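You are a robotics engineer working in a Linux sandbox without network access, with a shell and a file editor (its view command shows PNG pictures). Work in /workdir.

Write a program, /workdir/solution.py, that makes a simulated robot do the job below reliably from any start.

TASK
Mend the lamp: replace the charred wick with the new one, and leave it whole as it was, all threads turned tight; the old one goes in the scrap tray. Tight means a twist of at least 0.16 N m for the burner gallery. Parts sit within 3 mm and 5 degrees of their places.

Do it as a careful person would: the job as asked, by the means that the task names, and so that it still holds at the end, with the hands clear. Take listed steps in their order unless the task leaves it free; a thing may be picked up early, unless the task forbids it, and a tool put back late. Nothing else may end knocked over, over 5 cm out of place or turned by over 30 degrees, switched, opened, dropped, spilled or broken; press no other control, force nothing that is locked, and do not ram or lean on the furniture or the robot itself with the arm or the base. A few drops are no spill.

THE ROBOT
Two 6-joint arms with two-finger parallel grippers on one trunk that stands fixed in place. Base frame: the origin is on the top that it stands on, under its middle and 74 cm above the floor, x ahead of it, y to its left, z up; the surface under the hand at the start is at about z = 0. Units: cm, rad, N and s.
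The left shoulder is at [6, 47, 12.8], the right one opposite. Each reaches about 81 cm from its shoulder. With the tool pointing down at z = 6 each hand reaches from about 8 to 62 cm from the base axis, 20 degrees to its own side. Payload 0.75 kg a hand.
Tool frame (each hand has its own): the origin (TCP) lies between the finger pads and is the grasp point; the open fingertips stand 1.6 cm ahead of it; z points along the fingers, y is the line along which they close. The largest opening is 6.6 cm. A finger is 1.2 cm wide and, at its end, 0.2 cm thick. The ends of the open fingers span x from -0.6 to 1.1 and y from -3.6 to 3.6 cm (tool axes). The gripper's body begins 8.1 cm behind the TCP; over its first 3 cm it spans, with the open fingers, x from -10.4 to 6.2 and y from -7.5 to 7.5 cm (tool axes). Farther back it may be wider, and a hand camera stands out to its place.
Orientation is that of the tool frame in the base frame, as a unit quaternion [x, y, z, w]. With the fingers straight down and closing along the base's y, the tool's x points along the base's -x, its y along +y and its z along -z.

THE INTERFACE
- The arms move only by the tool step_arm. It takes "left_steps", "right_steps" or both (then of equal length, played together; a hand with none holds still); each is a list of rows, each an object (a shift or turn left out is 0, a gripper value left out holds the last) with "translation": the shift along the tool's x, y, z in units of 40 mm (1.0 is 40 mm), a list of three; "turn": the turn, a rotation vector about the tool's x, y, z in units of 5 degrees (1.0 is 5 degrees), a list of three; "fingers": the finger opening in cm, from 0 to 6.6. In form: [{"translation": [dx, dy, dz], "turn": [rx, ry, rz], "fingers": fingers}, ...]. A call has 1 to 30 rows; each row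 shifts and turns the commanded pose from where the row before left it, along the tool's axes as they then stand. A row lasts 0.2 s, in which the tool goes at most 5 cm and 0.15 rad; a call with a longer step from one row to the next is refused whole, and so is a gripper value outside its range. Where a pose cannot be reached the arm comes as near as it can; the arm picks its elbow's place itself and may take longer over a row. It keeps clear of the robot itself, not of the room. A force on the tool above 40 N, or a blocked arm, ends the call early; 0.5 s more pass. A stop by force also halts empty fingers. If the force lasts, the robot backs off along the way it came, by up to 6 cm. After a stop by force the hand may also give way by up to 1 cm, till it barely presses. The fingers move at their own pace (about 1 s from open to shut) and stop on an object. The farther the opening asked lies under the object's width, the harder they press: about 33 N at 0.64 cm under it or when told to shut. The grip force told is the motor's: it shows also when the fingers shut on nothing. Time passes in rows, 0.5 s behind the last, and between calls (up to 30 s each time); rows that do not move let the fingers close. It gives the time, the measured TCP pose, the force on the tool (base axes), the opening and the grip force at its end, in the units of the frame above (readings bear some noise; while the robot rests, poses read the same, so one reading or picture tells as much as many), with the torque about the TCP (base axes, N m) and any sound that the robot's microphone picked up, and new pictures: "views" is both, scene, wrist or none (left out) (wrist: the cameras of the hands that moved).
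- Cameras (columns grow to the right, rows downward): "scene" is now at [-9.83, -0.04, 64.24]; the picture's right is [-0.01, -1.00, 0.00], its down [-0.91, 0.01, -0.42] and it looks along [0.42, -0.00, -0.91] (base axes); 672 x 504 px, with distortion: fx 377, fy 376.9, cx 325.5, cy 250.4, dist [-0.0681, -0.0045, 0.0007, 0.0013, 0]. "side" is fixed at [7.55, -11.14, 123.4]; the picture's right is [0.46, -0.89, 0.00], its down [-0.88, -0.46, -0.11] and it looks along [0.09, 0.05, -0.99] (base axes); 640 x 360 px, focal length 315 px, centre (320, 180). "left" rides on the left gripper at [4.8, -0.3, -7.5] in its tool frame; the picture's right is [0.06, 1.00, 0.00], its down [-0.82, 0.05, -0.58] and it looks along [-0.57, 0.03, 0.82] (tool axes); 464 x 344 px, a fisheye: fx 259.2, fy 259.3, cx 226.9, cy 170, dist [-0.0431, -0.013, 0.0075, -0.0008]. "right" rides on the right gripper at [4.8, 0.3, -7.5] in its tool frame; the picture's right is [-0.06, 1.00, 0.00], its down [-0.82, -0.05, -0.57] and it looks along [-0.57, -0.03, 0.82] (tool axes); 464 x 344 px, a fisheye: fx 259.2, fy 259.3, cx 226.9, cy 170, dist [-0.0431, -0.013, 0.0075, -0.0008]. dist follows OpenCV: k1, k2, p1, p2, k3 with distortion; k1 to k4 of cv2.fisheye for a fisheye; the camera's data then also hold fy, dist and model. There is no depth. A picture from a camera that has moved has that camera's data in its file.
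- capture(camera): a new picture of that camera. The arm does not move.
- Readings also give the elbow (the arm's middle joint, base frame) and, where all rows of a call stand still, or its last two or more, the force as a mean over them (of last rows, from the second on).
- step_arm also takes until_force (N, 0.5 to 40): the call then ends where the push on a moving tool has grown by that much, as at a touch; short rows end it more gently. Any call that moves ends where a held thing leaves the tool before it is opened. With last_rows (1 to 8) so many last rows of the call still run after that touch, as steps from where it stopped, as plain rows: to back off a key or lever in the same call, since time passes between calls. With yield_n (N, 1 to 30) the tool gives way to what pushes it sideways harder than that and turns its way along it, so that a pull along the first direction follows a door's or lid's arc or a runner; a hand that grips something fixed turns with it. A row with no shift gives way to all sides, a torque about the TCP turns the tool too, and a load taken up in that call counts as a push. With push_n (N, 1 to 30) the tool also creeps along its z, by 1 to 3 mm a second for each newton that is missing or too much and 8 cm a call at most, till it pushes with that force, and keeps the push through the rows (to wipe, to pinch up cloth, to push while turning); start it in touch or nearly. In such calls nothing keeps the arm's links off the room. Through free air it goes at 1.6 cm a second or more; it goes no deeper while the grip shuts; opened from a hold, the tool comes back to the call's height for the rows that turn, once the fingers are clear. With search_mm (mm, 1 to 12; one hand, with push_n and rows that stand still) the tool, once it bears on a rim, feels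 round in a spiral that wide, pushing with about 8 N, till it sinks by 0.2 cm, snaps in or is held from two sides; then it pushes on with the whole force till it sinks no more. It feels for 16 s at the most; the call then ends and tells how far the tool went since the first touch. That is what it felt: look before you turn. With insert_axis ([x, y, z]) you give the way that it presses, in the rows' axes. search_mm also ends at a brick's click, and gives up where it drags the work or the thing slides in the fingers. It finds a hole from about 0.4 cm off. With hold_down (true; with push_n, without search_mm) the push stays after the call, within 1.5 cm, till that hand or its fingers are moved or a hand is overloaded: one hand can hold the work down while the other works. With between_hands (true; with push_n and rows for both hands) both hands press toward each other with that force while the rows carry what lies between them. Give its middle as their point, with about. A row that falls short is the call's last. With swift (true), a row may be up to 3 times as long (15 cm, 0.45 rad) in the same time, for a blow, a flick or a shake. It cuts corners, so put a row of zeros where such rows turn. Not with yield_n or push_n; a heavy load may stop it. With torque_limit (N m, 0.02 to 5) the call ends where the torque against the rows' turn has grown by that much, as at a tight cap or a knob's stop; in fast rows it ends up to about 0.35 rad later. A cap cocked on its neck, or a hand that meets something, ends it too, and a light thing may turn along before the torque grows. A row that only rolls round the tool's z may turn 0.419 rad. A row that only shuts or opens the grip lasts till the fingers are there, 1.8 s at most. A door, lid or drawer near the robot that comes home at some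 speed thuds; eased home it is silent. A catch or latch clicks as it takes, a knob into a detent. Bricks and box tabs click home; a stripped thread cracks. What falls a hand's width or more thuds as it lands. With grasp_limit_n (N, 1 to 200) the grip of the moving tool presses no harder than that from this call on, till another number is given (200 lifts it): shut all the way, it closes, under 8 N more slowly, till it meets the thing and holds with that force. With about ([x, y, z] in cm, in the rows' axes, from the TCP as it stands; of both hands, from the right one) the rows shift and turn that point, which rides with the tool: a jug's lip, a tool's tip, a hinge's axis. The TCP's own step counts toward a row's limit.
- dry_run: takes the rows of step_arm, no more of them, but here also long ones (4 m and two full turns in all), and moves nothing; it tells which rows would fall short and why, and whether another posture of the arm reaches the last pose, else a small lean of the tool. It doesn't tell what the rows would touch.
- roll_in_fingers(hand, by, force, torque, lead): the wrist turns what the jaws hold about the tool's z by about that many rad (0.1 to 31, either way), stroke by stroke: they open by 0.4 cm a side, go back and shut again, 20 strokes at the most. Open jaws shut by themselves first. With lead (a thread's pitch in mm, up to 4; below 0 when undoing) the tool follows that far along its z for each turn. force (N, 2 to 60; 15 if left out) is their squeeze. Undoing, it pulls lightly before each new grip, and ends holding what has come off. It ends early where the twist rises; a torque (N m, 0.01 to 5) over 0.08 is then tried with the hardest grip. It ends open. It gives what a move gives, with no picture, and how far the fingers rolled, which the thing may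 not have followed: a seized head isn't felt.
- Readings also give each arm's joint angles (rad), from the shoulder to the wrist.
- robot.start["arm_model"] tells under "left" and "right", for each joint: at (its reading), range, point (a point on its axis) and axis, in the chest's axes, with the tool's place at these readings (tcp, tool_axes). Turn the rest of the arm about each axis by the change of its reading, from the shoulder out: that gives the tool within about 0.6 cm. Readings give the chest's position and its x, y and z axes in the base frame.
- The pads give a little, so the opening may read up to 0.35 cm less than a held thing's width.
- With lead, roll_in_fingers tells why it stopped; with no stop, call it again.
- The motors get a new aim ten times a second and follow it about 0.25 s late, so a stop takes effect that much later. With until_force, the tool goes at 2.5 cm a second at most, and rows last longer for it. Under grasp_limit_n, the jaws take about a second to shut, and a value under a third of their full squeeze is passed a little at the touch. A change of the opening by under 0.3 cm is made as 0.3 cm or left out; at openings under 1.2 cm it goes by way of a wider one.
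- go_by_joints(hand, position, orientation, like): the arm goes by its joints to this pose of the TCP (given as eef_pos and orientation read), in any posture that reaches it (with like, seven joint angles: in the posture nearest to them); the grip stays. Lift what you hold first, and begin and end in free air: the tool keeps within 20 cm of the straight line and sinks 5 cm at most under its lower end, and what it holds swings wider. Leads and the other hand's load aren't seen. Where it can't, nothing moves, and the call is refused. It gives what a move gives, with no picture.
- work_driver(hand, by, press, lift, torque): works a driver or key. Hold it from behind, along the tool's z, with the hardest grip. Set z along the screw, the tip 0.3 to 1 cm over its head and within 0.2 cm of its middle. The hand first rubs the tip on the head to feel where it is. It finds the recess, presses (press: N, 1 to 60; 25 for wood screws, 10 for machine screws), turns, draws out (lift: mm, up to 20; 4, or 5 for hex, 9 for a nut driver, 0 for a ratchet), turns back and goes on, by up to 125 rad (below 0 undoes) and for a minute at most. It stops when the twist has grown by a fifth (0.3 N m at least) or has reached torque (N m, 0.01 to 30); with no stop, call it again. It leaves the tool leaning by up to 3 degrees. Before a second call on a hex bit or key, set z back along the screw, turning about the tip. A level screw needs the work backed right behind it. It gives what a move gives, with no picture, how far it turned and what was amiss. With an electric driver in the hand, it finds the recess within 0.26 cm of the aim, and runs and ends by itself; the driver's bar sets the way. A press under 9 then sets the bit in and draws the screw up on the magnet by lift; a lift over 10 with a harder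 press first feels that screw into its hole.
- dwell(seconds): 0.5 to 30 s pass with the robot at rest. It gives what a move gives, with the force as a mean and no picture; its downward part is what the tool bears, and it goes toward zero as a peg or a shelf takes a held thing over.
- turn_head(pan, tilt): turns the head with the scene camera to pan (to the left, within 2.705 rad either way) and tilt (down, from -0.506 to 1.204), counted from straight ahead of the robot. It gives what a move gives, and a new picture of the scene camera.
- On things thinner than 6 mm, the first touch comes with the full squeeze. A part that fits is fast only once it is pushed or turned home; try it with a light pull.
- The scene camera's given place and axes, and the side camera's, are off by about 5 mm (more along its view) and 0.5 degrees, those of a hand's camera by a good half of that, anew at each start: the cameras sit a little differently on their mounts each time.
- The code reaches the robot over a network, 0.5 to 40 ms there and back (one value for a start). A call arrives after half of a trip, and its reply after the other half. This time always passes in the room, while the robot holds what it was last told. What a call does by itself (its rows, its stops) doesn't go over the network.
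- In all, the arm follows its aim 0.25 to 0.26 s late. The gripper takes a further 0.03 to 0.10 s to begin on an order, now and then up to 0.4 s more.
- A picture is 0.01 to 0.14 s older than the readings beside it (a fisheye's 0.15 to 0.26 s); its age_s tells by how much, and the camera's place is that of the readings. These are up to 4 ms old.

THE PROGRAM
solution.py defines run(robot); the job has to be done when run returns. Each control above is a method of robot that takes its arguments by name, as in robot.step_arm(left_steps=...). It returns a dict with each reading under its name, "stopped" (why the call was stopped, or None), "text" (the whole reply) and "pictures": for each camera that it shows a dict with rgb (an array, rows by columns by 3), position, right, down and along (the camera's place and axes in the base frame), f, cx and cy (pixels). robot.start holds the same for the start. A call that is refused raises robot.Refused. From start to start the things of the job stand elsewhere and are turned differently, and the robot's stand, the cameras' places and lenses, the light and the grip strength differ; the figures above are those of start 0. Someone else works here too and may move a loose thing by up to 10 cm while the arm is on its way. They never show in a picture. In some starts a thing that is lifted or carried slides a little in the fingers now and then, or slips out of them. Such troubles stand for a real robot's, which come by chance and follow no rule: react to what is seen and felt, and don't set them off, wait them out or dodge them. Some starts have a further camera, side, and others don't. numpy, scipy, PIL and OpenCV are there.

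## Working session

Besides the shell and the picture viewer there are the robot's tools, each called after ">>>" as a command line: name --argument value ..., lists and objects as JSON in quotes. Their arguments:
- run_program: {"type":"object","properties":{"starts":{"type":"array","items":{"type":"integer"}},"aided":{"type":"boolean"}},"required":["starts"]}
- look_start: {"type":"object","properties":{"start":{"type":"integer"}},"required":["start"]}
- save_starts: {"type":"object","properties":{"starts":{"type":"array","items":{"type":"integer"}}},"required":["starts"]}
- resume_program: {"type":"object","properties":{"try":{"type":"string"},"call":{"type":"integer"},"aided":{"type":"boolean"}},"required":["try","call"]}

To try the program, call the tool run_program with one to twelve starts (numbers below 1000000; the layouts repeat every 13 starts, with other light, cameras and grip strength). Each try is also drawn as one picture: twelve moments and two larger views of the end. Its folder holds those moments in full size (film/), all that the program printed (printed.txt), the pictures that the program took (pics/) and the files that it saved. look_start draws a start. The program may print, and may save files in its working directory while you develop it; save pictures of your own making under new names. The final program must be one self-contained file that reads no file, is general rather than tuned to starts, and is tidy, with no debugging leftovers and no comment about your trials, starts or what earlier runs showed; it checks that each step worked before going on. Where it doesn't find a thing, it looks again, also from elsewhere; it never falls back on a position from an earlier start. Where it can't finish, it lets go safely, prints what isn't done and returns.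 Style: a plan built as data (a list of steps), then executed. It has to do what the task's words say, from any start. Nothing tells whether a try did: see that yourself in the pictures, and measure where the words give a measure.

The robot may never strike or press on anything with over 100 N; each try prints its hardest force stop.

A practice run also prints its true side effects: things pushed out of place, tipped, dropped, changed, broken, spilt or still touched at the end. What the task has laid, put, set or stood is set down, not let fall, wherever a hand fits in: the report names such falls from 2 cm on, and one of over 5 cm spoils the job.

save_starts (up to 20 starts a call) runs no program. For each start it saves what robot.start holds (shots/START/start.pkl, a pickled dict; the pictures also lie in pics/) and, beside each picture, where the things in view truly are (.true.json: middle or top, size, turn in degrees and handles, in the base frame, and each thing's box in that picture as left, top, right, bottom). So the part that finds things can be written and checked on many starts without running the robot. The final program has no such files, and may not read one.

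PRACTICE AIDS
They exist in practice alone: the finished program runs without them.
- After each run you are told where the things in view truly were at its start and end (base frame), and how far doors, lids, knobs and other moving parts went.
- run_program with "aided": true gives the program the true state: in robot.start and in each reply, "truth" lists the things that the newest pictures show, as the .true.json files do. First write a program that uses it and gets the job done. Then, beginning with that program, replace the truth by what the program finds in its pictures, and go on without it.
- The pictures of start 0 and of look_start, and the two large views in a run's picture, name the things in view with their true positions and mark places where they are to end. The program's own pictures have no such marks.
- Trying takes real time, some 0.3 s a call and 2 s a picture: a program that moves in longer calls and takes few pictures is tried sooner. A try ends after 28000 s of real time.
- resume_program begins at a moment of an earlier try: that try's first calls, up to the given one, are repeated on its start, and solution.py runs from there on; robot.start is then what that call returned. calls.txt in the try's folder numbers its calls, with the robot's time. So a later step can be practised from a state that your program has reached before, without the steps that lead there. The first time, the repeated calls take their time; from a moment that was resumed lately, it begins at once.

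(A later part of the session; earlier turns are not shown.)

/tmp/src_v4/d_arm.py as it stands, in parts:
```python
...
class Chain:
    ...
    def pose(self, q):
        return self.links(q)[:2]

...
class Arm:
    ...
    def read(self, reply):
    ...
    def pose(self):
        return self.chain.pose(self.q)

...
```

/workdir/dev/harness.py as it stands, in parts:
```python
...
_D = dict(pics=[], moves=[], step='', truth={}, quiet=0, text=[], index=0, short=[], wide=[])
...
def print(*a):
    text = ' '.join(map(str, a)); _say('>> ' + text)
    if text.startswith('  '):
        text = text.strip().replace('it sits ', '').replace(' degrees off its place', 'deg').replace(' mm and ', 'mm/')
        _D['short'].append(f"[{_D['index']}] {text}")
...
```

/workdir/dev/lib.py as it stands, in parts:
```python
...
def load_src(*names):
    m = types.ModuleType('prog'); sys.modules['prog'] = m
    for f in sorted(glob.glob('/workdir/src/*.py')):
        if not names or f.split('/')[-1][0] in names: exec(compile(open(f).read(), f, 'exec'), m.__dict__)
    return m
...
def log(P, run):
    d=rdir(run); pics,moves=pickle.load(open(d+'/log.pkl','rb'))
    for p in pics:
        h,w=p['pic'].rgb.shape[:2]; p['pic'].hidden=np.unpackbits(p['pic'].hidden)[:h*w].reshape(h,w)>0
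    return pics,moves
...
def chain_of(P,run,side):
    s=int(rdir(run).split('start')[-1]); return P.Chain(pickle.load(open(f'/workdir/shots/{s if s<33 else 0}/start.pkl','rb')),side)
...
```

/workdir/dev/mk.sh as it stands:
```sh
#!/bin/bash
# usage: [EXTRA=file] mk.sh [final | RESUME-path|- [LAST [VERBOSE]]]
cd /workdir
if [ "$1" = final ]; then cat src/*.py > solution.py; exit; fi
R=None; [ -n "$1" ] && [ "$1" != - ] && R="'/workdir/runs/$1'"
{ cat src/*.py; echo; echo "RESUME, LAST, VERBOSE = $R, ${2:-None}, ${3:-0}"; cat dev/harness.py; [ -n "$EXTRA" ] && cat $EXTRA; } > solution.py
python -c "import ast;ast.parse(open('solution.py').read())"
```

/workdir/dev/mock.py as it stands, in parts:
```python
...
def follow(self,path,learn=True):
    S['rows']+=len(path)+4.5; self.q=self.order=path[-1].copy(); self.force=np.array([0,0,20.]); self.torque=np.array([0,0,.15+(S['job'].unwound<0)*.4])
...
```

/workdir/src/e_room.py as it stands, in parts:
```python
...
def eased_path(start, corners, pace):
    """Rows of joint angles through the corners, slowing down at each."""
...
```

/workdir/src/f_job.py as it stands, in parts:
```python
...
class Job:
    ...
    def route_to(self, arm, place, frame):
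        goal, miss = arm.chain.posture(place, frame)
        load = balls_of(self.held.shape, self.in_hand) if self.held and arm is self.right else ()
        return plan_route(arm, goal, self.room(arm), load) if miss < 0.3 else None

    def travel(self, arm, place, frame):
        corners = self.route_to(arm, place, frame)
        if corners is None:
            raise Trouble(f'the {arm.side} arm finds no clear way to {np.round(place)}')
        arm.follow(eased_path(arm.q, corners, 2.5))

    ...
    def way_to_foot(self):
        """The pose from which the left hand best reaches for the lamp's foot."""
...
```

```bash
cd /workdir/dev && cat > t15.py <<'EOF'
from lib import *
P=load_src()
for run in ('50/48','50/45'):
    pics,moves=log(P,run)
    ch=chain_of(P,run,'left')
    print(run, 'range', np.degrees(ch.range).T)
    k=0
    for m in moves:
        if m['side']=='left' and m['step'].startswith('hold'):
            print(m['call'], m['t'], 'n',m['n'],'q0',np.degrees(m['q0']).round(1),'aim',np.degrees(m['aim']).round(1),'q',np.degrees(m['q']).round(1),'order',np.degrees(m['order']).round(1),'F',m['F'])
            k+=1
            if k>7: break
EOF
python t15.py; ls /workdir/runs/050_start48; cat /workdir/runs/050_start48/printed.txt | cut -c1-600
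```

```text
50/48 range [[-175. -104.    2. -175. -105. -175.]
 [ 175.   70.  178.  175.  126.  175.]]
120 267.6 n 65 q0 [ -1.1 -31.4  94.9   0.1  95.3   0.4] aim [ 75.5   3.  150.5  -0.8 -33.6   0.4] q [ 61.   -6.7 142.7  -8.4   0.5   8.7] order [ 75.5   3.3 149.1   0.3 -33.7   0.5] F [-2.9  5.5  1.1]
122 272.4 n 10 q0 [ 61.   -6.7 142.8 -11.6   0.2  12. ] aim [ 75.3  11.4 141.3  -1.1 -32.9   0.6] q [ 59.3   1.2 136.1 -17.    1.7  17.2] order [ 75.8  12.3 140.5   0.4 -33.5  -0. ] F [ 0.  -1.   3.4]
123 278.3 n 11 q0 [ 59.3   1.2 136.1 -17.    1.7  17.2] aim [ 75.3  11.4 141.3  -1.1 -32.9   0.6] q [ 59.8   0.6 137.7 -19.3   2.1  19.5] order [ 76.2  12.7 141.8   0.7 -33.8  -0.4] F [ 0.13 -0.74  3.51]
125 285.8 n 10 q0 [ 59.8   0.6 137.7 -19.3   2.1  19.5] aim [ 75.3  11.4 141.3  -1.1 -32.9   0.6] q [ 59.6   1.4 137.5 -13.8   1.2  13.8] order [ 76.5  12.9 141.1   1.1 -34.1  -0.7] F [-3.14  5.7   2.08]
126 290.7 n 10 q0 [ 59.6   1.4 137.5 -13.8   1.2  13.8] aim [ 75.3  11.4 141.3  -1.1 -32.9   0.6] q [ 59.7   1.2 137.9 -21.8   1.   21.9] order [ 76.8  13.2 141.4   1.6 -34.4  -1. ] F [-1.77  2.61  2.62]
127 296.1 n 10 q0 [ 59.7   1.2 137.9 -21.8   1.   21.9] aim [ 75.3  11.4 141.3  -1.1 -32.9   0.6] q [ 60.    1.1 138.4 -16.2   1.3  15.9] order [ 77.1  13.6 141.7   1.7 -34.7  -1.3] F [-1.7   3.25  2.47]
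129 297.8 n 26 q0 [ 60.    1.1 138.4 -16.2   1.3  15.9] aim [ 75.3  15.9 136.8  -1.1 -33.    0.5] q [ 60.5   1.4 138.4 -32.7   1.2  32.7] order [ 77.4  18.4 137.5   2.  -35.1  -1.5] F [-3.   4.1  2.4]
132 305.1 n 1 q0 [ 60.4   1.4 138.4 -26.7   1.1  26.6] aim [ 60.4   1.4 138.4 -26.7   1.1  26.6] q [ 46.6  -6.4 131.9  -5.   36.5   3.4] order [ 62.7   3.9 139.2 -23.1  -1.3  24.3] F [ 0.48 -0.3  -5.72]
50/45 range [[-175. -104.    2. -175. -105. -175.]
 [ 175.   70.  178.  175.  126.  175.]]
165 392.3 n 65 q0 [  0.3 -30.4  94.3   0.5  96.2   2. ] aim [ 78.3   5.3 147.5   0.7 -31.8   0.8] q [ 74.2  -3.6 146.   -0.  -10.1   1. ] order [ 78.3   5.8 147.6   1.1 -31.9   0.8] F [ 0.41 -1.7   4.33]
167 396.0 n 7 q0 [ 74.2  -3.6 146.   -0.3  -9.9   1.4] aim [ 77.6  13.6 138.4  -0.6 -30.9   1.4] q [ 73.9   7.5 139.2  -2.4 -13.5   3. ] order [ 78.1  14.5 137.9   0.4 -31.5   1. ] F [-2.07  7.28  2.61]
168 398.4 n 4 q0 [ 73.9   7.5 139.2  -2.4 -13.5   3. ] aim [ 77.6  13.6 138.4  -0.6 -30.9   1.4] q [ 74.2   8.1 138.7  -0.2 -14.3   1.3] order [ 78.5  14.9 137.5   1.1 -31.9   0.9] F [-0.92  5.52  2.86]
169 400.5 n 4 q0 [ 74.2   8.1 138.7  -0.2 -14.3   1.3] aim [ 77.6  13.6 138.4  -0.6 -30.9   1.4] q [ 74.6   7.9 138.7  -1.2 -14.3   2.4] order [ 78.7  15.2 137.4   0.7 -32.2   1.4] F [-1.13  4.72  3.04]
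170 402.8 n 3 q0 [ 74.6   7.9 138.7  -1.2 -14.3   2.4] aim [ 77.6  13.6 138.4  -0.6 -30.9   1.4] q [ 74.9   8.5 138.6  -0.2 -14.6   1.2] order [ 79.   15.4 137.3   1.1 -32.4   0.8] F [-2.2   6.15  3.62]
171 405.2 n 3 q0 [ 74.9   8.5 138.6  -0.2 -14.6   1.2] aim [ 77.6  13.6 138.4  -0.6 -30.9   1.4] q [ 75.2   8.6 138.7  -0.5 -15.    1.7] order [ 79.2  15.6 137.2   0.8 -32.6   1.1] F [-0.21  7.14  3.2 ]
172 408.7 n 11 q0 [ 75.2   8.6 138.7  -0.5 -15.    1.7] aim [ 77.6  18.  133.8  -0.5 -30.8   1.4] q [ 75.6  14.1 135.    1.3 -16.7   0.3] order [ 79.4  20.2 132.6   0.9 -32.7   0.8] F [-0.36  8.58  4.66]
173 411.7 n 8 q0 [ 75.6  14.1 135.    1.3 -16.7   0.3] aim [ 77.6  18.  133.8  -0.5 -30.8   1.4] q [ 75.2  14.3 134.6  -0.9 -16.7   1.8] order [ 79.7  20.5 132.3   0.8 -32.9   1. ] F [-1.34 11.06  8.37]
calls.txt
detail.txt
film
film.png
log.pkl
pics
printed.txt
solution.py
state_0.pkl
state_1.pkl
state_2.pkl
state_3.pkl
state_4.pkl
state_5.pkl
[5] the left arm cannot reach [17.  3.  3.] | [5] the left arm cannot reach [17.  5.  4.] | [5] the left arm cannot reach [17.  5.  4.] | [5] the left arm cannot reach [17.  5.  4.]
NOT DONE from 5 195 calls 586.3 s, cpu 39
```

```bash
cd /workdir && grep -h "left travel" runs/044_start*/detail.txt runs/050_start*/detail.txt | grep "5.62" | cut -c1-170 | head -60
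```

```text
     [124] left travel [17.27  1.47  5.62] z [-0.09 -0.86 -0.5 ] q [ 65.  16. 129. -53. -34.  29.] err [ 0.33  0.14 -0.36]
     [122] left travel [15.24 12.69  5.62] z [ 0.23 -0.84 -0.5 ] q [ 76.  -1. 156.   3. -35.  -3.] err [ 0.07 -0.43  0.15]
     [27] left travel [15.62  9.76 27.  ] z [ 0.11 -0.41 -0.91] q [ 76. -11.  97.  -2.  69.  -0.] err [ 0.06  0.11 -0.07]
     [121] left travel [15.64  9.82  5.62] z [ 0.22 -0.84 -0.5 ] q [ 75.   3. 150.  -1. -33.  -0.] err [ 0.45  0.13 -0.15]
     [114] left travel [15.23  5.8   5.62] z [-0.11 -0.86 -0.5 ] q [ 64.  10. 138. -53. -35.  31.] err [ 0.35 -0.14  0.03]
     [122] left travel [16.21 -1.75  5.62] z [ 0.03 -0.87 -0.5 ] q [ 74.  18. 125. -34. -25.  21.] err [ 0.39  0.42 -0.57]
     [120] left travel [15.89 11.44  5.62] z [ 0.23 -0.83 -0.5 ] q [ 75.   1. 153.   3. -37.  -1.] err [ 0.19 -0.56  0.22]
     [114] left travel [19.29  9.96  5.62] z [-0.16 -0.85 -0.5 ] q [ 49.   9. 140. -70. -43.  30.] err [ 0.68 -0.2   0.04]
     [120] left travel [16.09  3.87  5.62] z [ 0.05 -0.86 -0.5 ] q [ 71.  11. 138. -25. -32.  13.] err [ 0.63  0.28 -0.28]
     [120] left travel [23.33  0.58  5.62] z [-0.4  -0.77 -0.5 ] q [ 50.  27. 108. -95. -54.  56.] err [0.43 0.11 0.16]
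     [119] left travel [15.77 10.27  5.62] z [ 0.22 -0.84 -0.5 ] q [ 77.   4. 150.  -4. -34.  -2.] err [ 0.13 -0.43  0.14]
     [120] left travel [12.2  10.38  5.62] z [ 0.44 -0.75 -0.5 ] q [ 97.   5. 149.  53. -42. -26.] err [ 0.56  0.13 -0.34]
     [115] left travel [13.76 13.83  5.62] z [ 0.2  -0.84 -0.5 ] q [ 77.  -3. 158.  -1. -34.  -3.] err [ 0.05 -0.36  0.18]
     [22] left travel [14.53  5.62 30.  ] z [ 0.03 -0.14 -0.99] q [79. 10. 65. -1. 98.  0.] err [-0.24 -0.27 -0.79]
     [24] left travel [14.53  5.62 18.  ] z [ 0.08 -0.37 -0.93] q [ 77.  -0. 104.   2.  55.   2.] err [ 0.13 -0.06 -0.65]
     [121] left travel [22.82  0.7   5.62] z [-0.41 -0.76 -0.5 ] q [ 49.  26. 109. -94. -54.  55.] err [0.62 0.14 0.18]
     [125] left travel [15.89 10.16  5.62] z [ 0.22 -0.84 -0.5 ] q [ 77.   3. 150.  -5. -34.  -2.] err [ 0.06 -0.36  0.16]
     [563] left travel [16.03  9.77  5.62] z [ 0.22 -0.84 -0.5 ] q [ 77.   4. 149.  -5. -34.  -2.] err [-0.6  -0.48 -0.11]
     [157] left travel [13.56 13.85  5.62] z [ 0.19 -0.84 -0.5 ] q [ 77.  -3. 158.  -2. -35.  -2.] err [-0.37 -0.55  0.32]
     [411] left travel [13.59 13.5   5.62] z [ 0.19 -0.84 -0.5 ] q [ 77.  -2. 158.  -2. -34.  -3.] err [-0.21 -0.38  0.12]
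     [165] left travel [13.86  7.82  5.62] z [ 0.17 -0.85 -0.5 ] q [ 74.  -4. 146.  -0. -10.   1.] err [2.04 2.9  0.79]
     [183] left travel [13.86  7.82  5.62] z [ 0.17 -0.85 -0.5 ] q [ 81.   8. 146.   3. -34.  -0.] err [-1.12 -1.1  -0.47]
     [166] left travel [16.91  1.63  5.62] z [-0.09 -0.86 -0.5 ] q [ 65.  15. 129. -54. -34.  29.] err [ 0.41  0.32 -0.29]
     [519] left travel [16.96  1.18  5.62] z [-0.09 -0.86 -0.5 ] q [ 65.  16. 128. -54. -34.  29.] err [-0.05  0.25 -0.82]
     [120] left travel [14.65 12.94  5.62] z [ 0.21 -0.84 -0.5 ] q [ 75.  -1. 157.   3. -35.  -3.] err [ 0.09 -0.29 -0.07]
     [120] left travel [15.39  9.95  5.62] z [ 0.21 -0.84 -0.5 ] q [ 61.  -7. 143.  -8.   1.   9.] err [8.36 4.66 1.53]
     [144] left travel [15.39  9.95  5.62] z [ 0.21 -0.84 -0.5 ] q [ 62. -17. 146.  -5.  12.   6.] err [5.91 8.26 3.19]
     [162] left travel [15.39  9.95  5.62] z [ 0.21 -0.84 -0.5 ] q [ 64. -19. 148. -13.  12.  14.] err [5.11 8.56 3.54]
     [178] left travel [15.39  9.95  5.62] z [ 0.21 -0.84 -0.5 ] q [ 66. -21. 149.  -9.  12.  10.] err [3.65 8.64 3.63]
     [115] left travel [14.86  5.63  5.62] z [ 0.03 -0.87 -0.5 ] q [ 72.   9. 141. -28. -31.  16.] err [ 0.6   0.22 -0.16]
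     [246] left travel [14.83  5.59  5.62] z [ 0.03 -0.87 -0.5 ] q [ 72.   9. 141. -28. -31.  17.] err [ 0.06  0.15 -0.5 ]
     [121] left travel [15.11 11.74  5.62] z [ 0.22 -0.84 -0.5 ] q [ 75.   1. 154.   4. -37.  -1.] err [-0.   -0.57  0.28]
```

```bash
cd /workdir && cat > dev/x4.py <<'EOF'

def extra(job):
    arm = job.left
    send = job.robot._r.step_arm
    import builtins
    def logged(**kw):
        r = send(**kw); builtins.print(len(kw.get('left_steps', [])), 'rows ->', {k: v for k, v in r.items() if k in ('stopped', 'text')}, [k for k in r]); return r
    class R:
        start, Refused = job.robot._r.start, job.robot._r.Refused
        step_arm = staticmethod(logged)
    job.robot._r = R
    place, frame = job.way_to_foot()
    corners = job.route_to(arm, place, frame)
    builtins.print(np.degrees(corners))
    job.travel(arm, place, frame)
EOF
EXTRA=dev/x4.py dev/mk.sh 050_start48/state_5.pkl None 1
```

```text
(no output)
```

>>> resume_program --try "050_start48" --call 117 --aided true

```text
start 48: the program ran to its end; ended at 268 s after 3 calls; force stops 0; side effects: none; picture: runs/051_start48/film.png
truly, at the start (base frame, cm): lamp base middle [18.7, -0.7, 7.0], turned -67.0 degrees; new wick middle [-0.5, -9.8, 1.8], turned -117.0 degrees; lamp chimney middle [18.7, -0.7, 17.9], turned -67.0 degrees; lamp shade middle [18.7, -0.7, 17.3], turned -67.0 degrees; flame spreader middle [18.7, -0.7, 13.9], turned -67.0 degrees; scrap top [12.5, -23.3, 0.4], turned -81.0 degrees; leaflet middle [40.4, -39.0, 13.3], turned -80.0 degrees; scrap tray middle [12.5, -23.3, 1.1], turned -81.0 degrees
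truly, at the end (base frame, cm): lamp base middle [18.7, -0.7, 7.0], turned -67.0 degrees; new wick middle [-0.5, -9.8, 1.8], turned -117.0 degrees; lamp chimney middle [23.8, -36.7, 6.8], turned -113.0 degrees; lamp shade middle [39.6, 0.4, 4.1], turned -88.0 degrees; burner gallery middle [18.7, -0.7, 11.2], turned -67.0 degrees; flame spreader middle [18.7, -0.7, 13.9], turned -67.0 degrees; charred wick middle [18.7, -0.7, 12.2], turned -67.0 degrees; scrap top [12.5, -23.3, 0.4], turned -81.0 degrees; leaflet middle [40.4, -39.0, 13.3], turned -80.0 degrees; wooden holder middle [1.5, 11.7, 0.8], turned -56.0 degrees; scrap tray middle [12.5, -23.3, 1.1], turned -81.0 degrees
 [-0.4, -0.5, -2.5]\nright_torque: [0.06, -0.04, 0.0]\nright_gripper_width: 6.57\nright_finger_force: 0.2\nright_joint angles: [0.503, -0.873, 0.0, 2.436, 0.058, 1.18, 0.023]\nright_elbow: [-10.81, -56.2, 36.7]\nleft joints allow a turn about the tool's z of: [4.887, -3.84]\nchest position: [-0.01, 0.0, 12.8]\nchest axes: [[1.0, 0.0, 0.0], [0.0, 1.0, 0.0], [0.0, 0.0, 1.0]]\nhead pan, tilt: [-0.152, 1.042]"} ['stopped', 'text', 't', 'left_eef_pos', 'left_orientation', 'left_contact_force', 'left_torque', 'left_gripper_width', 'left_finger_force', 'left_joint angles', 'left_elbow', 'left hand out of reach, approached as far as the arm can', 'right_eef_pos', 'right_orientation', 'right_contact_force', 'right_torque', 'right_gripper_width', 'right_finger_force', 'right_joint angles', 'right_elbow', "left joints allow a turn about the tool's z of", 'chest position', 'chest axes', 'head pan, tilt', 'truth', 'pictures']
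7 rows -> {'stopped': None, 'text': "t: 267.7\nleft_eef_pos: [23.99, 14.62, 7.24]\nleft_orientation: [0.469, 0.802, -0.188, 0.319]\nleft_contact_force: [-3.2, 5.4, 1.9]\nleft_torque: [0.18, 0.02, 0.0]\nleft_gripper_width: 6.6\nleft_finger_force: 0.0\nleft_joint angles: [1.065, -0.117, 0.0, 2.489, -0.216, 0.01, 0.223]\nleft_elbow: [7.2, 44.92, 43.3]\nleft hand out of reach, approached as far as the arm can: row 2 (row 2: the arm can't take that pose from this posture; short by 0.8 cm and 0.0 rad)\nright_eef_pos: [21.78, -37.1, 18.47]\nright_orientation: [-0.227, 0.953, 0.079, 0.184]\nright_contact_force: [-1.2, 0.3, -2.8]\nright_torque: [0.07, 0.01, -0.03]\nright_gripper_width: 6.57\nright_finger_force: 0.0\nright_joint angles: [0.503, -0.873, 0.0, 2.436, 0.058, 1.18, 0.023]\nright_elbow: [-10.81, -56.2, 36.7]\nleft joints allow a turn about the tool's z of: [6.109, -6.109]\nchest position: [-0.01, 0.0, 12.8]\nchest axes: [[1.0, 0.0, 0.0], [0.0, 1.0, 0.0], [0.0, 0.0, 1.0]]\nhead pan, tilt: [-0.152, 1.042]"} ['stopped', 'text', 't', 'left_eef_pos', 'left_orientation', 'left_contact_force', 'left_torque', 'left_gripper_width', 'left_finger_force', 'left_joint angles', 'left_elbow', 'left hand out of reach, approached as far as the arm can', 'right_eef_pos', 'right_orientation', 'right_contact_force', 'right_torque', 'right_gripper_width', 'right_finger_force', 'right_joint angles', 'right_elbow', "left joints allow a turn about the tool's z of", 'chest position', 'chest axes', 'head pan, tilt', 'truth', 'pictures']

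ALL DONE 120 calls 267.7 s, cpu 2
```

```bash
cd /workdir; head -c 400 runs/051_start48/printed.txt; echo; grep -o "out of reach[^\\]*" runs/051_start48/printed.txt | grep row; grep -o "left_joint angles: [^]]*]" runs/051_start48/printed.txt; grep -n -B2 -A12 "class Mock\|def step_arm" dev/mock.py | head -120
```

```text
[[ 59.26  -9.07 142.29   2.43   6.04  -2.49]
 [ 75.54  -5.47 154.07  -0.76 -28.83   0.33]
 [ 75.53   2.96 150.45  -0.81 -33.64   0.38]]
30 rows -> {'stopped': None, 'text': "t: 262.3\nleft_eef_pos: [33.08, 21.76, 15.06]\nleft_orientation: [0.339, 0.89, -0.118, 0.28]\nleft_contact_force: [0.7, -0.1, 4.4]\nleft_torque: [0.07, 0.16, 0.04]\nleft_gripper_width: 6.6\nleft_finger_force: 0.1\nleft_joint a
out of reach, approached as far as the arm can: row 20 (row 20: the arm can't take that pose from this posture; short by 0.6 cm and 0.035 rad)
out of reach, approached as far as the arm can: row 2 (row 2: the arm can't take that pose from this posture; short by 0.8 cm and 0.0 rad)
left_joint angles: [0.744, -0.264, 0.0, 2.244, 0.023, 0.543, -0.002]
left_joint angles: [1.065, -0.14, 0.0, 2.503, -0.201, 0.021, 0.208]
left_joint angles: [1.065, -0.117, 0.0, 2.489, -0.216, 0.01, 0.223]
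```

```bash
cd /workdir && grep -ln "go_by_joints" dev/*.py runs/*/solution.py 2>/dev/null | head; cat dev/mock.py | head -120; cd dev; cat > t16.py <<'EOF'
from lib import *
P=load_src()
for run in ('50/48','50/45','50/46','44/20'):
    pics,moves=log(P,run)
    for side in ('left','right'):
        ms=[m for m in moves if m['side']==side]
        print(run, side, 'first q0', np.degrees(ms[0]['q0']).round(1))
        for m in ms[1:7:2]+ms[10:200:60]: print('   ', m['call'], 'aim', np.degrees(m['aim']).round(0), 'bias', np.degrees(m['fr'][:,0]).round(2), 'err', np.degrees(m['q']-m['aim']).round(2))
EOF
python t16.py
```

```text
"""kinematic dry run of the plan on saved starts"""
from lib import *
import os, time, traceback
P=load_src(); UP=P.UP; norm=np.linalg.norm
def shot(s):
    st=pickle.load(open(f'/workdir/shots/{s}/start.pkl','rb'))
    return st,{t['name']:t for f in glob.glob(f'/workdir/shots/{s}/pics/*.true.json') for t in json.load(open(f))['things']}
class Robot:
    class Refused(Exception): pass
    def __init__(self,st): self.start=st
_scan=P.Job.scan
def scanned(s,job,st,tr,fresh=False):
    f=f'/workdir/shots/{s}/scan2.pkl'
    if fresh or not os.path.exists(f):
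        _scan(job,P.Picture(st['pictures']['scene']))
        w=job.loose.get(P.NEW_WICK)
        pickle.dump((job.lamp and job.lamp.foot,job.bench,job.leaflet,job.tray,job.holder and job.holder.foot,w and w.foot),open(f,'wb'))
    lamp,job.bench,job.leaflet,job.tray,h,w=pickle.load(open(f,'rb'))
    job.lamp=None if lamp is None else P.Pose(lamp,UP); job.holder=None if h is None else P.Pose(h,UP)
    if w is not None: job.loose[P.NEW_WICK]=P.Pose(w,UP)
S=dict(rows=0,log=[])
def follow(self,path,learn=True):
    S['rows']+=len(path)+4.5; self.q=self.order=path[-1].copy(); self.force=np.array([0,0,20.]); self.torque=np.array([0,0,.15+(S['job'].unwound<0)*.4])
def jaws(self,o,squeeze=200):
    self.opening=o if o else (S['part'].width if self.side=='right' else 0); S['rows']+=12
def feel(self,goal,frame,touch,beyond):
    self.follow(self.line(goal,frame,.2)); return 0.
def press(self,place,frame,force): self.heard='x'
P.Arm.follow=follow; P.Arm.jaws=jaws; P.Arm.look=lambda s:'pic'; P.Arm.feel_down=feel; P.Arm.press=press
P.Job.see_lamp=lambda s,a,p:s.lamp
P.Job.see_part=lambda s,part,*a,**k:P.Sighting(*list(vars(s.pose_of(part)).values())[:2],100,1.)
P.fit_shape=lambda pic,sh,pose,*a,f=P.fit_shape,**k:P.Sighting(pose.foot,pose.axis,100,1.) if pic=='pic' else f(pic,sh,pose,*a,**k)
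P.Job.scan=lambda s,p:None; P.Job.overviews=lambda s:iter(['pic'])
_ft=P.Job.find_tray; P.Job.find_tray=lambda s,p:True if p=='pic' else _ft(s,p)
P.print=lambda *a:None
_grip=P.Job.grip
def grip(s,part,*a): S['part']=part; _grip(s,part,*a)
P.Job.grip=grip
_route=P.plan_route
def route(arm,goal,room,load):
    t=time.time(); S['last']=(arm,goal,room,load); r=_route(arm,goal,room,load)
    if r is None or S.get('quiet'): return r
    path=np.array(P.eased_path(arm.q,r,1.0)); g=room.clearance(*arm.chain.balls(path,arm.opening,load))
    S['log'].append(f"{arm.side[0]}{len(r)}:{g.min():.1f}"+(f"/{time.time()-t:.0f}s" if time.time()-t>2 else '')); return r
P.plan_route=route
_spot=P.Job.free_spot
def spot(s):
    t=time.time(); S['quiet']=1; r=_spot(s); S['quiet']=0; S['log'].append(f'spot({r[0][0]:.0f},{r[0][1]:.0f},s{r[1]})'+(f'/{time.time()-t:.0f}s' if time.time()-t>4 else '')); return r
P.Job.free_spot=spot
_way=P.Job.way_to
def way(s,part,pose):
    g,f=_way(s,part,pose)
    if not S.get('quiet'): S['log'].append('way(none)' if f is None else f"way(g{g},l{np.degrees(np.arctan2(-f[2,0],-f[2,2])):.0f},s{(np.degrees(np.arctan2(-f[0,1],f[1,1]))-s.right.chain.heading(pose.foot)+180)%360-180:.0f})")
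    return g,f
P.Job.way_to=way
def play(s,verbose=True,fresh=False,change=None):
    st,tr=shot(s); job=P.Job(Robot(st)); scanned(s,job,st,tr,fresh); S['job']=job; S['rows']=0
    e=lambda a,n:None if a is None else (a[:2]-np.array(tr[n]['centre'][:2])).round(1) if n in tr else a[:2]
    w=job.loose.get(P.NEW_WICK)
    print('START',s,'lamp',job.lamp and job.lamp.foot[:2],e(job.lamp and job.lamp.foot,'lamp base'),'wick',e(w and w.foot,'new wick'),'tray',e(job.tray and job.tray[0],'scrap tray'),'holder',e(job.holder and job.holder.foot,'wooden holder'),'leaflet',job.leaflet)
    if w is None: job.loose[P.NEW_WICK]=P.Pose(P.flat(tr['new wick']['centre']),UP)
    if job.tray is None: job.tray=[P.flat(tr['scrap tray']['centre']),tr['scrap tray']['yaw']]
    for index,(title,action,*args) in enumerate(P.PLAN):
        S['log']=[]
        if change: change(job,index)
        try:
            if action is P.Job.survey:
                for a in (job.left,job.right): job.stand_clear(a)
            elif action is P.Job.calibrate:
                a=getattr(job,args[0]); n=sum(job.view_lamp(a,job.lamp.at(18),*v) is not None for v in P.LAMP_VIEWS)
                S['log'].append(f'views={n}'); job.stand_clear(a)
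            else: action(job,*args)
        except P.Trouble as t:
            print('  FAIL',title,t,' '.join(S['log'])); return False
        if verbose: print('  ',title[:28].ljust(28),' '.join(S['log']))
    print('   ok',int(S['rows']*.2),'s'); return True
if __name__=='__main__':
    for s in sys.argv[2:]: play(int(s),'v' in sys.argv[1],'f' in sys.argv[1])
50/48 left first q0 [  0.   -2.   78.2  -0.  105.   -0.3]
    23 aim [76. -7. 84. -0. 95. -0.] bias [ 0.    0.29 -0.28  0.    0.2   0.  ] err [ 0.95  0.59  0.42 -1.27 -0.09  0.73]
    27 aim [ 75. -11.  98.  -1.  69.   0.] bias [-0.33 -0.47 -0.55  0.54 -0.19 -0.47] err [ 0.53 -0.16  0.13 -1.02 -0.31  0.15]
    31 aim [75.  7. 67. -1. 91. 40.] bias [-0.73 -0.54 -0.39  1.08 -0.09 -0.54] err [-0.01 -0.15  0.21 -0.07 -0.15 -0.53]
    125 aim [ 75.  11. 141.  -1. -33.   1.] bias [ 0.97  1.2   0.32  2.32 -1.06 -1.01] err [-15.72  -9.99  -3.86 -12.66  34.15  13.24]
50/48 right first q0 [ 49.5   4.3  69.1   0.1 107.8  49.2]
    10 aim [ 75. -10.  87.   0.  94.  -0.] bias [ 0.51  0.49 -0.49 -0.53  0.12  0.52] err [ 1.08  0.6  -0.43 -1.21  0.11  1.16]
    14 aim [ 74. -14. 101.   3.  67.   1.] bias [-0.27 -0.11 -0.14  0.42  0.06  0.06] err [ 0.24 -0.09  0.14 -0.31  0.35  0.5 ]
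    18 aim [ 74.   3.  71.   3.  89. -38.] bias [-0.34  0.1  -0.5   0.44  0.03 -0.23] err [ 0.02  0.33 -0.64 -0.18  0.59  0.1 ]
    40 aim [74.  4. 86.  3. 63.  2.] bias [-0.34 -0.07 -0.53  0.77  0.05 -0.17] err [ 0.09  0.23 -0.08 -0.2  -0.07  0.04]
    148 aim [ 29. -50. 139.   3.  67.   1.] bias [ 0.29  0.99 -0.83 -0.38  0.14  0.32] err [-0.02  0.2   0.03  0.04 -0.12 -0.04]
50/45 left first q0 [ -0.   -2.   78.3  -0.2 104.8   0.1]
    23 aim [79. -4. 81.  0. 95. -0.] bias [ 0.    0.36 -0.23 -0.18  0.19  0.  ] err [ 0.69  0.95  0.18 -1.43 -0.01  0.36]
    27 aim [78. -8. 95.  0. 69.  1.] bias [-0.38 -0.48 -0.15  0.33 -0.24 -0.31] err [ 0.3   0.24  0.19 -1.01  0.4   0.28]
    31 aim [78. 10. 63.  0. 93. 41.] bias [-0.65 -0.51 -0.48  0.96 -0.11 -0.59] err [ 0.11  0.17 -0.23 -0.27  0.17 -0.39]
    168 aim [ 78.  14. 138.  -1. -31.   1.] bias [ 0.65  0.94 -0.27  1.5  -0.9  -0.38] err [-3.37 -5.51  0.28  0.35 16.61 -0.14]
50/45 right first q0 [ 48.9  -4.5  79.6   0.2 106.   48.6]
    10 aim [ 77. -14.  92.  -0.  94.  -0.] bias [ 0.51  0.02 -0.24 -0.52 -0.1   0.52] err [ 0.82  0.1  -0.13 -1.08 -0.14  0.66]
    14 aim [ 77. -19. 105.   2.  69.   0.] bias [-0.11 -0.17 -0.1   0.29  0.    0.06] err [ 0.21 -0.09  0.19 -0.34  0.17  0.58]
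    18 aim [ 77.  -2.  77.   2.  89. -40.] bias [-0.19 -0.11 -0.29  0.38 -0.11  0.04] err [ 0.03 -0.02 -0.02 -0.41 -0.06  0.73]
    40 aim [76.  1. 94.  2. 59. -0.] bias [-0.28 -0.14 -0.2   0.64 -0.24 -0.22] err [ 0.05  0.08 -0.01  0.08  0.13 -0.15]
    131 aim [76.  3. 83.  2. 74. -0.] bias [-0.16 -0.29 -0.43  0.29  0.03  0.11] err [ 0.21 -0.2  -0.04 -0.5   0.06  0.14]
50/46 left first q0 [ -0.  -19.1  91.   -0.  109.   -0.3]
    22 aim [80.  9. 65. -0. 98. -0.] bias [ 0.    0.1  -0.18  0.   -0.06  0.  ] err [ 0.48  0.84  0.09 -0.99 -0.08  0.02]
    26 aim [80.  4. 81.  1. 70. -2.] bias [-0.13 -0.53 -0.64  0.83 -0.04  0.  ] err [ 0.1  -0.08  0.25 -0.17  0.16  0.35]
    30 aim [80. 21. 45.  1. 97. 37.] bias [-0.32 -0.67 -0.67  0.87 -0.11 -0.45] err [ 0.11  0.28  0.29 -0.09  0.01 -0.52]
    169 aim [ 69.  22. 121. -49. -31.  29.] bias [ 0.44 -0.27 -0.68  0.75 -0.69  0.42] err [ 0.14  0.14 -0.08 -0.46 -0.07  0.65]
50/46 right first q0 [ 35.8 -11.8  76.3  -0.  116.5  35.6]
    9 aim [ 76. -26. 101.   0.  96.  -0.] bias [ 0.5   0.32 -0.45  0.    0.07  0.37] err [ 0.85  0.41  0.33 -0.47 -0.14  0.34]
    13 aim [ 75. -31. 114.   0.  71.  -4.] bias [-0.22 -0.06 -0.31  0.54  0.17 -0.14] err [ 0.47  0.3  -0.28 -0.14  0.57  0.68]
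    17 aim [ 74. -14.  90.   0.  88. -45.] bias [-0.49 -0.12 -0.35  0.44 -0.24 -0.33] err [-0.32 -0.08 -0.1  -0.    0.02 -0.14]
    39 aim [ 74. -14. 106.   1.  62.  -5.] bias [-0.33 -0.   -0.04  0.75 -0.48 -0.32] err [-0.02  0.21  0.22  0.1  -0.4  -0.15]
    131 aim [74. -8. 99.  1. 68. -5.] bias [-0.23 -0.32  0.03  0.67 -0.16 -0.12] err [-0.06 -0.07  0.5   0.15 -0.1  -0.09]
    233 aim [ 74.   8. 101.   1.  71. 125.] bias [-0.2  -0.37  0.3   0.43 -0.49 -0.02] err [ 0.04 -0.02  0.03 -0.03  0.    0.97]
    312 aim [ 74.   6.  97.   1.  76. 145.] bias [-0.46 -0.39  0.13  0.98  0.   -0.39] err [-0.03 -0.05  0.   -0.06  0.11  0.18]
44/20 left first q0 [ -0.  -17.8  86.    0.1 112.7  -0.4]
    22 aim [80. 10. 64.  0. 98. -0.] bias [ 0.    0.26 -0.22  0.16  0.09 -0.3 ] err [ 0.49  1.31 -0.4  -0.67  0.6  -0.27]
    26 aim [80.  4. 80.  1. 69. -2.] bias [-0.41 -0.6  -0.21  0.67 -0.17  0.02] err [-0.15 -0.05  0.45 -0.3  -0.01  0.16]
    30 aim [80. 16. 53.  1. 94. 37.] bias [-0.3  -0.7  -0.47  0.83 -0.17 -0.03] err [-0.    0.06 -0.24 -0.07 -0.29 -0.35]
    128 aim [ 71.  26. 117. -47. -30.  28.] bias [ 0.35 -0.59 -0.12  0.7  -0.52  0.45] err [-0.04  0.15 -0.1  -0.32  0.25  0.65]
44/20 right first q0 [ 36.1  -9.   76.3   0.1 113.9  35.9]
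    9 aim [ 75. -26. 102.  -0.  96.  -0.] bias [ 0.5   0.15 -0.19  0.    0.04  0.51] err [ 0.84  0.32  0.13 -0.6  -0.03  1.02]
    13 aim [ 75. -32. 114.   0.  72.  -4.] bias [ 0.07  0.01 -0.34  0.76  0.11 -0.38] err [ 0.22  0.21  0.05  0.27  0.14 -0.28]
    17 aim [ 74. -15.  91.   0.  88. -45.] bias [-0.37  0.1  -0.5   0.73 -0.01 -0.06] err [ 0.24 -0.04  0.07 -0.07 -0.14  0.48]
    39 aim [ 74. -11. 108.   1.  58.  -5.] bias [-0.24  0.01 -0.45  0.84  0.15 -0.19] err [-0.27  0.1  -0.28  0.25  0.26 -0.34]
    115 aim [ 14. -27. 139.   1.  49.  -5.] bias [ 0.08  0.05 -0.41 -0.24  0.21  0.1 ] err [-0.01  0.03 -0.02  0.41 -0.27 -0.12]
    217 aim [ 74.   8. 100.   1.  71. 115.] bias [-0.13  0.08 -0.67  0.85  0.29 -0.26] err [ 0.04  0.19 -0.25 -0.    0.41  0.06]
    295 aim [ 49.  16. 106.   1.  57.  -5.] bias [ 0.19 -0.33 -0.19  0.86  0.37 -0.03] err [-0.11  0.04  0.    0.49  0.13  0.08]
```

```bash
cd /workdir && cat > dev/x4.py <<'EOF'

def extra(job):
    import builtins
    say = lambda *a: builtins.print(*a)
    arm = job.left
    def jump(arm, q):
        place, frame = arm.motor.pose(q); t0 = _D.get('r', {}).get('t', 0)
        r = job.robot.go_by_joints(hand=arm.side, position=place.tolist(), orientation=Rotation.from_matrix(frame).as_quat().tolist(), like=np.insert(q, 2, 0).tolist())
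        arm.read(r); arm.order = q
        say('jump', np.degrees(q).round(), 'dt', round(r['t'] - t0, 1), 'err', np.degrees(arm.q - q), r['stopped'], [k for k in r if not k.startswith(('left_', 'right_', 'chest', 'head'))], [l for l in r['text'].split('\n') if not l.startswith(('left_', 'right_', 'chest', 'head', 't:'))])
    home = arm.q
    jump(arm, arm.q)
    arm.send([{}, {}]); say('then', np.degrees(arm.q - home))
    arm.friction[:, 0] = 0
    place, frame = job.way_to_foot()
    corners = job.route_to(arm, place, frame); say(np.degrees(corners))
    for k in range(2):
        arm.follow(eased_path(arm.q, corners, 2.5), learn=False)
        say('rows', np.degrees(arm.q - corners[-1]), [k for k in _D['r'] if 'reach' in k], _D['r']['t'])
        if np.abs(arm.q - corners[-1]).max() > 0.05: return
        if k == 0:
            arm.follow(eased_path(arm.q, corners[-2::-1] + [home], 2.5), learn=False)
            say('rows back', np.degrees(arm.q - home), [k for k in _D['r'] if 'reach' in k], _D['r']['t'])
        else:
            for q in corners[-2::-1] + [home]: jump(arm, q)
    for q in corners: jump(arm, q)
    arm.send([{}, {}]); say('then', np.degrees(arm.q - corners[-1]))
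    for q in corners[-2::-1] + [home]: jump(arm, q)
EOF
EXTRA=dev/x4.py dev/mk.sh 050_start48/state_5.pkl None 1
```

```text
(no output)
```

>>> resume_program --try "050_start48" --call 117 --aided true

```text
start 48: the program ran to its end; ended at 318 s after 21 calls; force stops 0; side effects: none; picture: runs/052_start48/film.png
truly, at the start (base frame, cm): lamp base middle [18.7, -0.7, 7.0], turned -67.0 degrees; new wick middle [-0.5, -9.8, 1.8], turned -117.0 degrees; lamp chimney middle [18.7, -0.7, 17.9], turned -67.0 degrees; lamp shade middle [18.7, -0.7, 17.3], turned -67.0 degrees; flame spreader middle [18.7, -0.7, 13.9], turned -67.0 degrees; scrap top [12.5, -23.3, 0.4], turned -81.0 degrees; leaflet middle [40.4, -39.0, 13.3], turned -80.0 degrees; scrap tray middle [12.5, -23.3, 1.1], turned -81.0 degrees
truly, at the end (base frame, cm): lamp base middle [18.7, -0.7, 7.0], turned -67.0 degrees; new wick middle [-0.5, -9.8, 1.8], turned -117.0 degrees; lamp chimney middle [23.8, -36.7, 6.8], turned -113.0 degrees; lamp shade middle [39.6, 0.4, 4.1], turned -88.0 degrees; burner gallery middle [18.7, -0.7, 11.2], turned -67.0 degrees; flame spreader middle [18.7, -0.7, 13.9], turned -67.0 degrees; charred wick middle [18.7, -0.7, 12.2], turned -67.0 degrees; scrap top [12.5, -23.3, 0.4], turned -81.0 degrees; leaflet middle [40.4, -39.0, 13.3], turned -80.0 degrees; scrap tray middle [12.5, -23.3, 1.1], turned -81.0 degrees
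jump [ -1. -31.  95.   0.  95.   0.] dt 255.4 err [-0.   -0.06  0.18  0.   -0.   -0.  ] None ['stopped', 'text', 't', 'truth', 'pictures'] []
then [-0.   -0.07  0.2   0.   -0.02 -0.  ]
[[ 69.54 -15.82 151.01  -0.54 -15.42   0.09]
 [ 75.54  -5.47 154.07  -0.76 -28.83   0.33]
 [ 75.53   2.96 150.45  -0.81 -33.64   0.38]]
rows [ 0.31  0.58 -0.03  0.36  0.59  0.02] [] 272.2
rows back [-0.    0.11  0.33  0.06  0.14 -0.34] [] 288.0
rows [0.06 0.53 0.16 0.13 0.45 0.23] [] 303.3
jump [ 76.  -5. 154.  -1. -29.   0.] dt 0.9 err [-0.25  1.21  0.15 -0.75 -0.54  0.58] None ['stopped', 'text', 't', 'truth', 'pictures'] []
jump [ 70. -16. 151.  -1. -15.   0.] dt 1.0 err [ 0.35  0.98  1.2   0.36 -0.59 -0.24] None ['stopped', 'text', 't', 'truth', 'pictures'] []
jump [ -1. -31.  95.   0.  95.   0.] dt 2.9 err [ 0.72  0.59  1.05 -0.27 -0.13  0.06] None ['stopped', 'text', 't', 'truth', 'pictures'] []
jump [ 70. -16. 151.  -1. -15.   0.] dt 2.8 err [-0.3   0.1   0.14  0.24  0.34 -0.19] None ['stopped', 'text', 't', 'truth', 'pictures'] []
jump [ 76.  -5. 154.  -1. -29.   0.] dt 1.0 err [-0.27  0.05  0.02 -0.06  0.6   0.17] None ['stopped', 'text', 't', 'truth', 'pictures'] []
jump [ 76.   3. 150.  -1. -34.   0.] dt 0.9 err [-0.03  0.03  0.74  0.47  0.6  -0.18] None ['stopped', 'text', 't', 'truth', 'pictures'] []
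then [-0.03  0.11  0.66  0.48  0.6  -0.18]
jump [ 76.  -5. 154.  -1. -29.   0.] dt 0.9 err [ 0.13  1.02 -0.11  0.71  0.25 -0.54] None ['stopped', 'text', 't', 'truth', 'pictures'] []
jump [ 70. -16. 151.  -1. -15.   0.] dt 0.9 err [ 0.15  1.02  0.86 -0.4  -0.01  0.09] None ['stopped', 'text', 't', 'truth', 'pictures'] []
jump [ -1. -31.  95.   0.  95.   0.] dt 2.9 err [0.24 0.48 0.89 0.06 0.02 0.02] None ['stopped', 'text', 't', 'truth', 'pictures'] []

ALL DONE 138 calls 318.4 s, cpu 1
```

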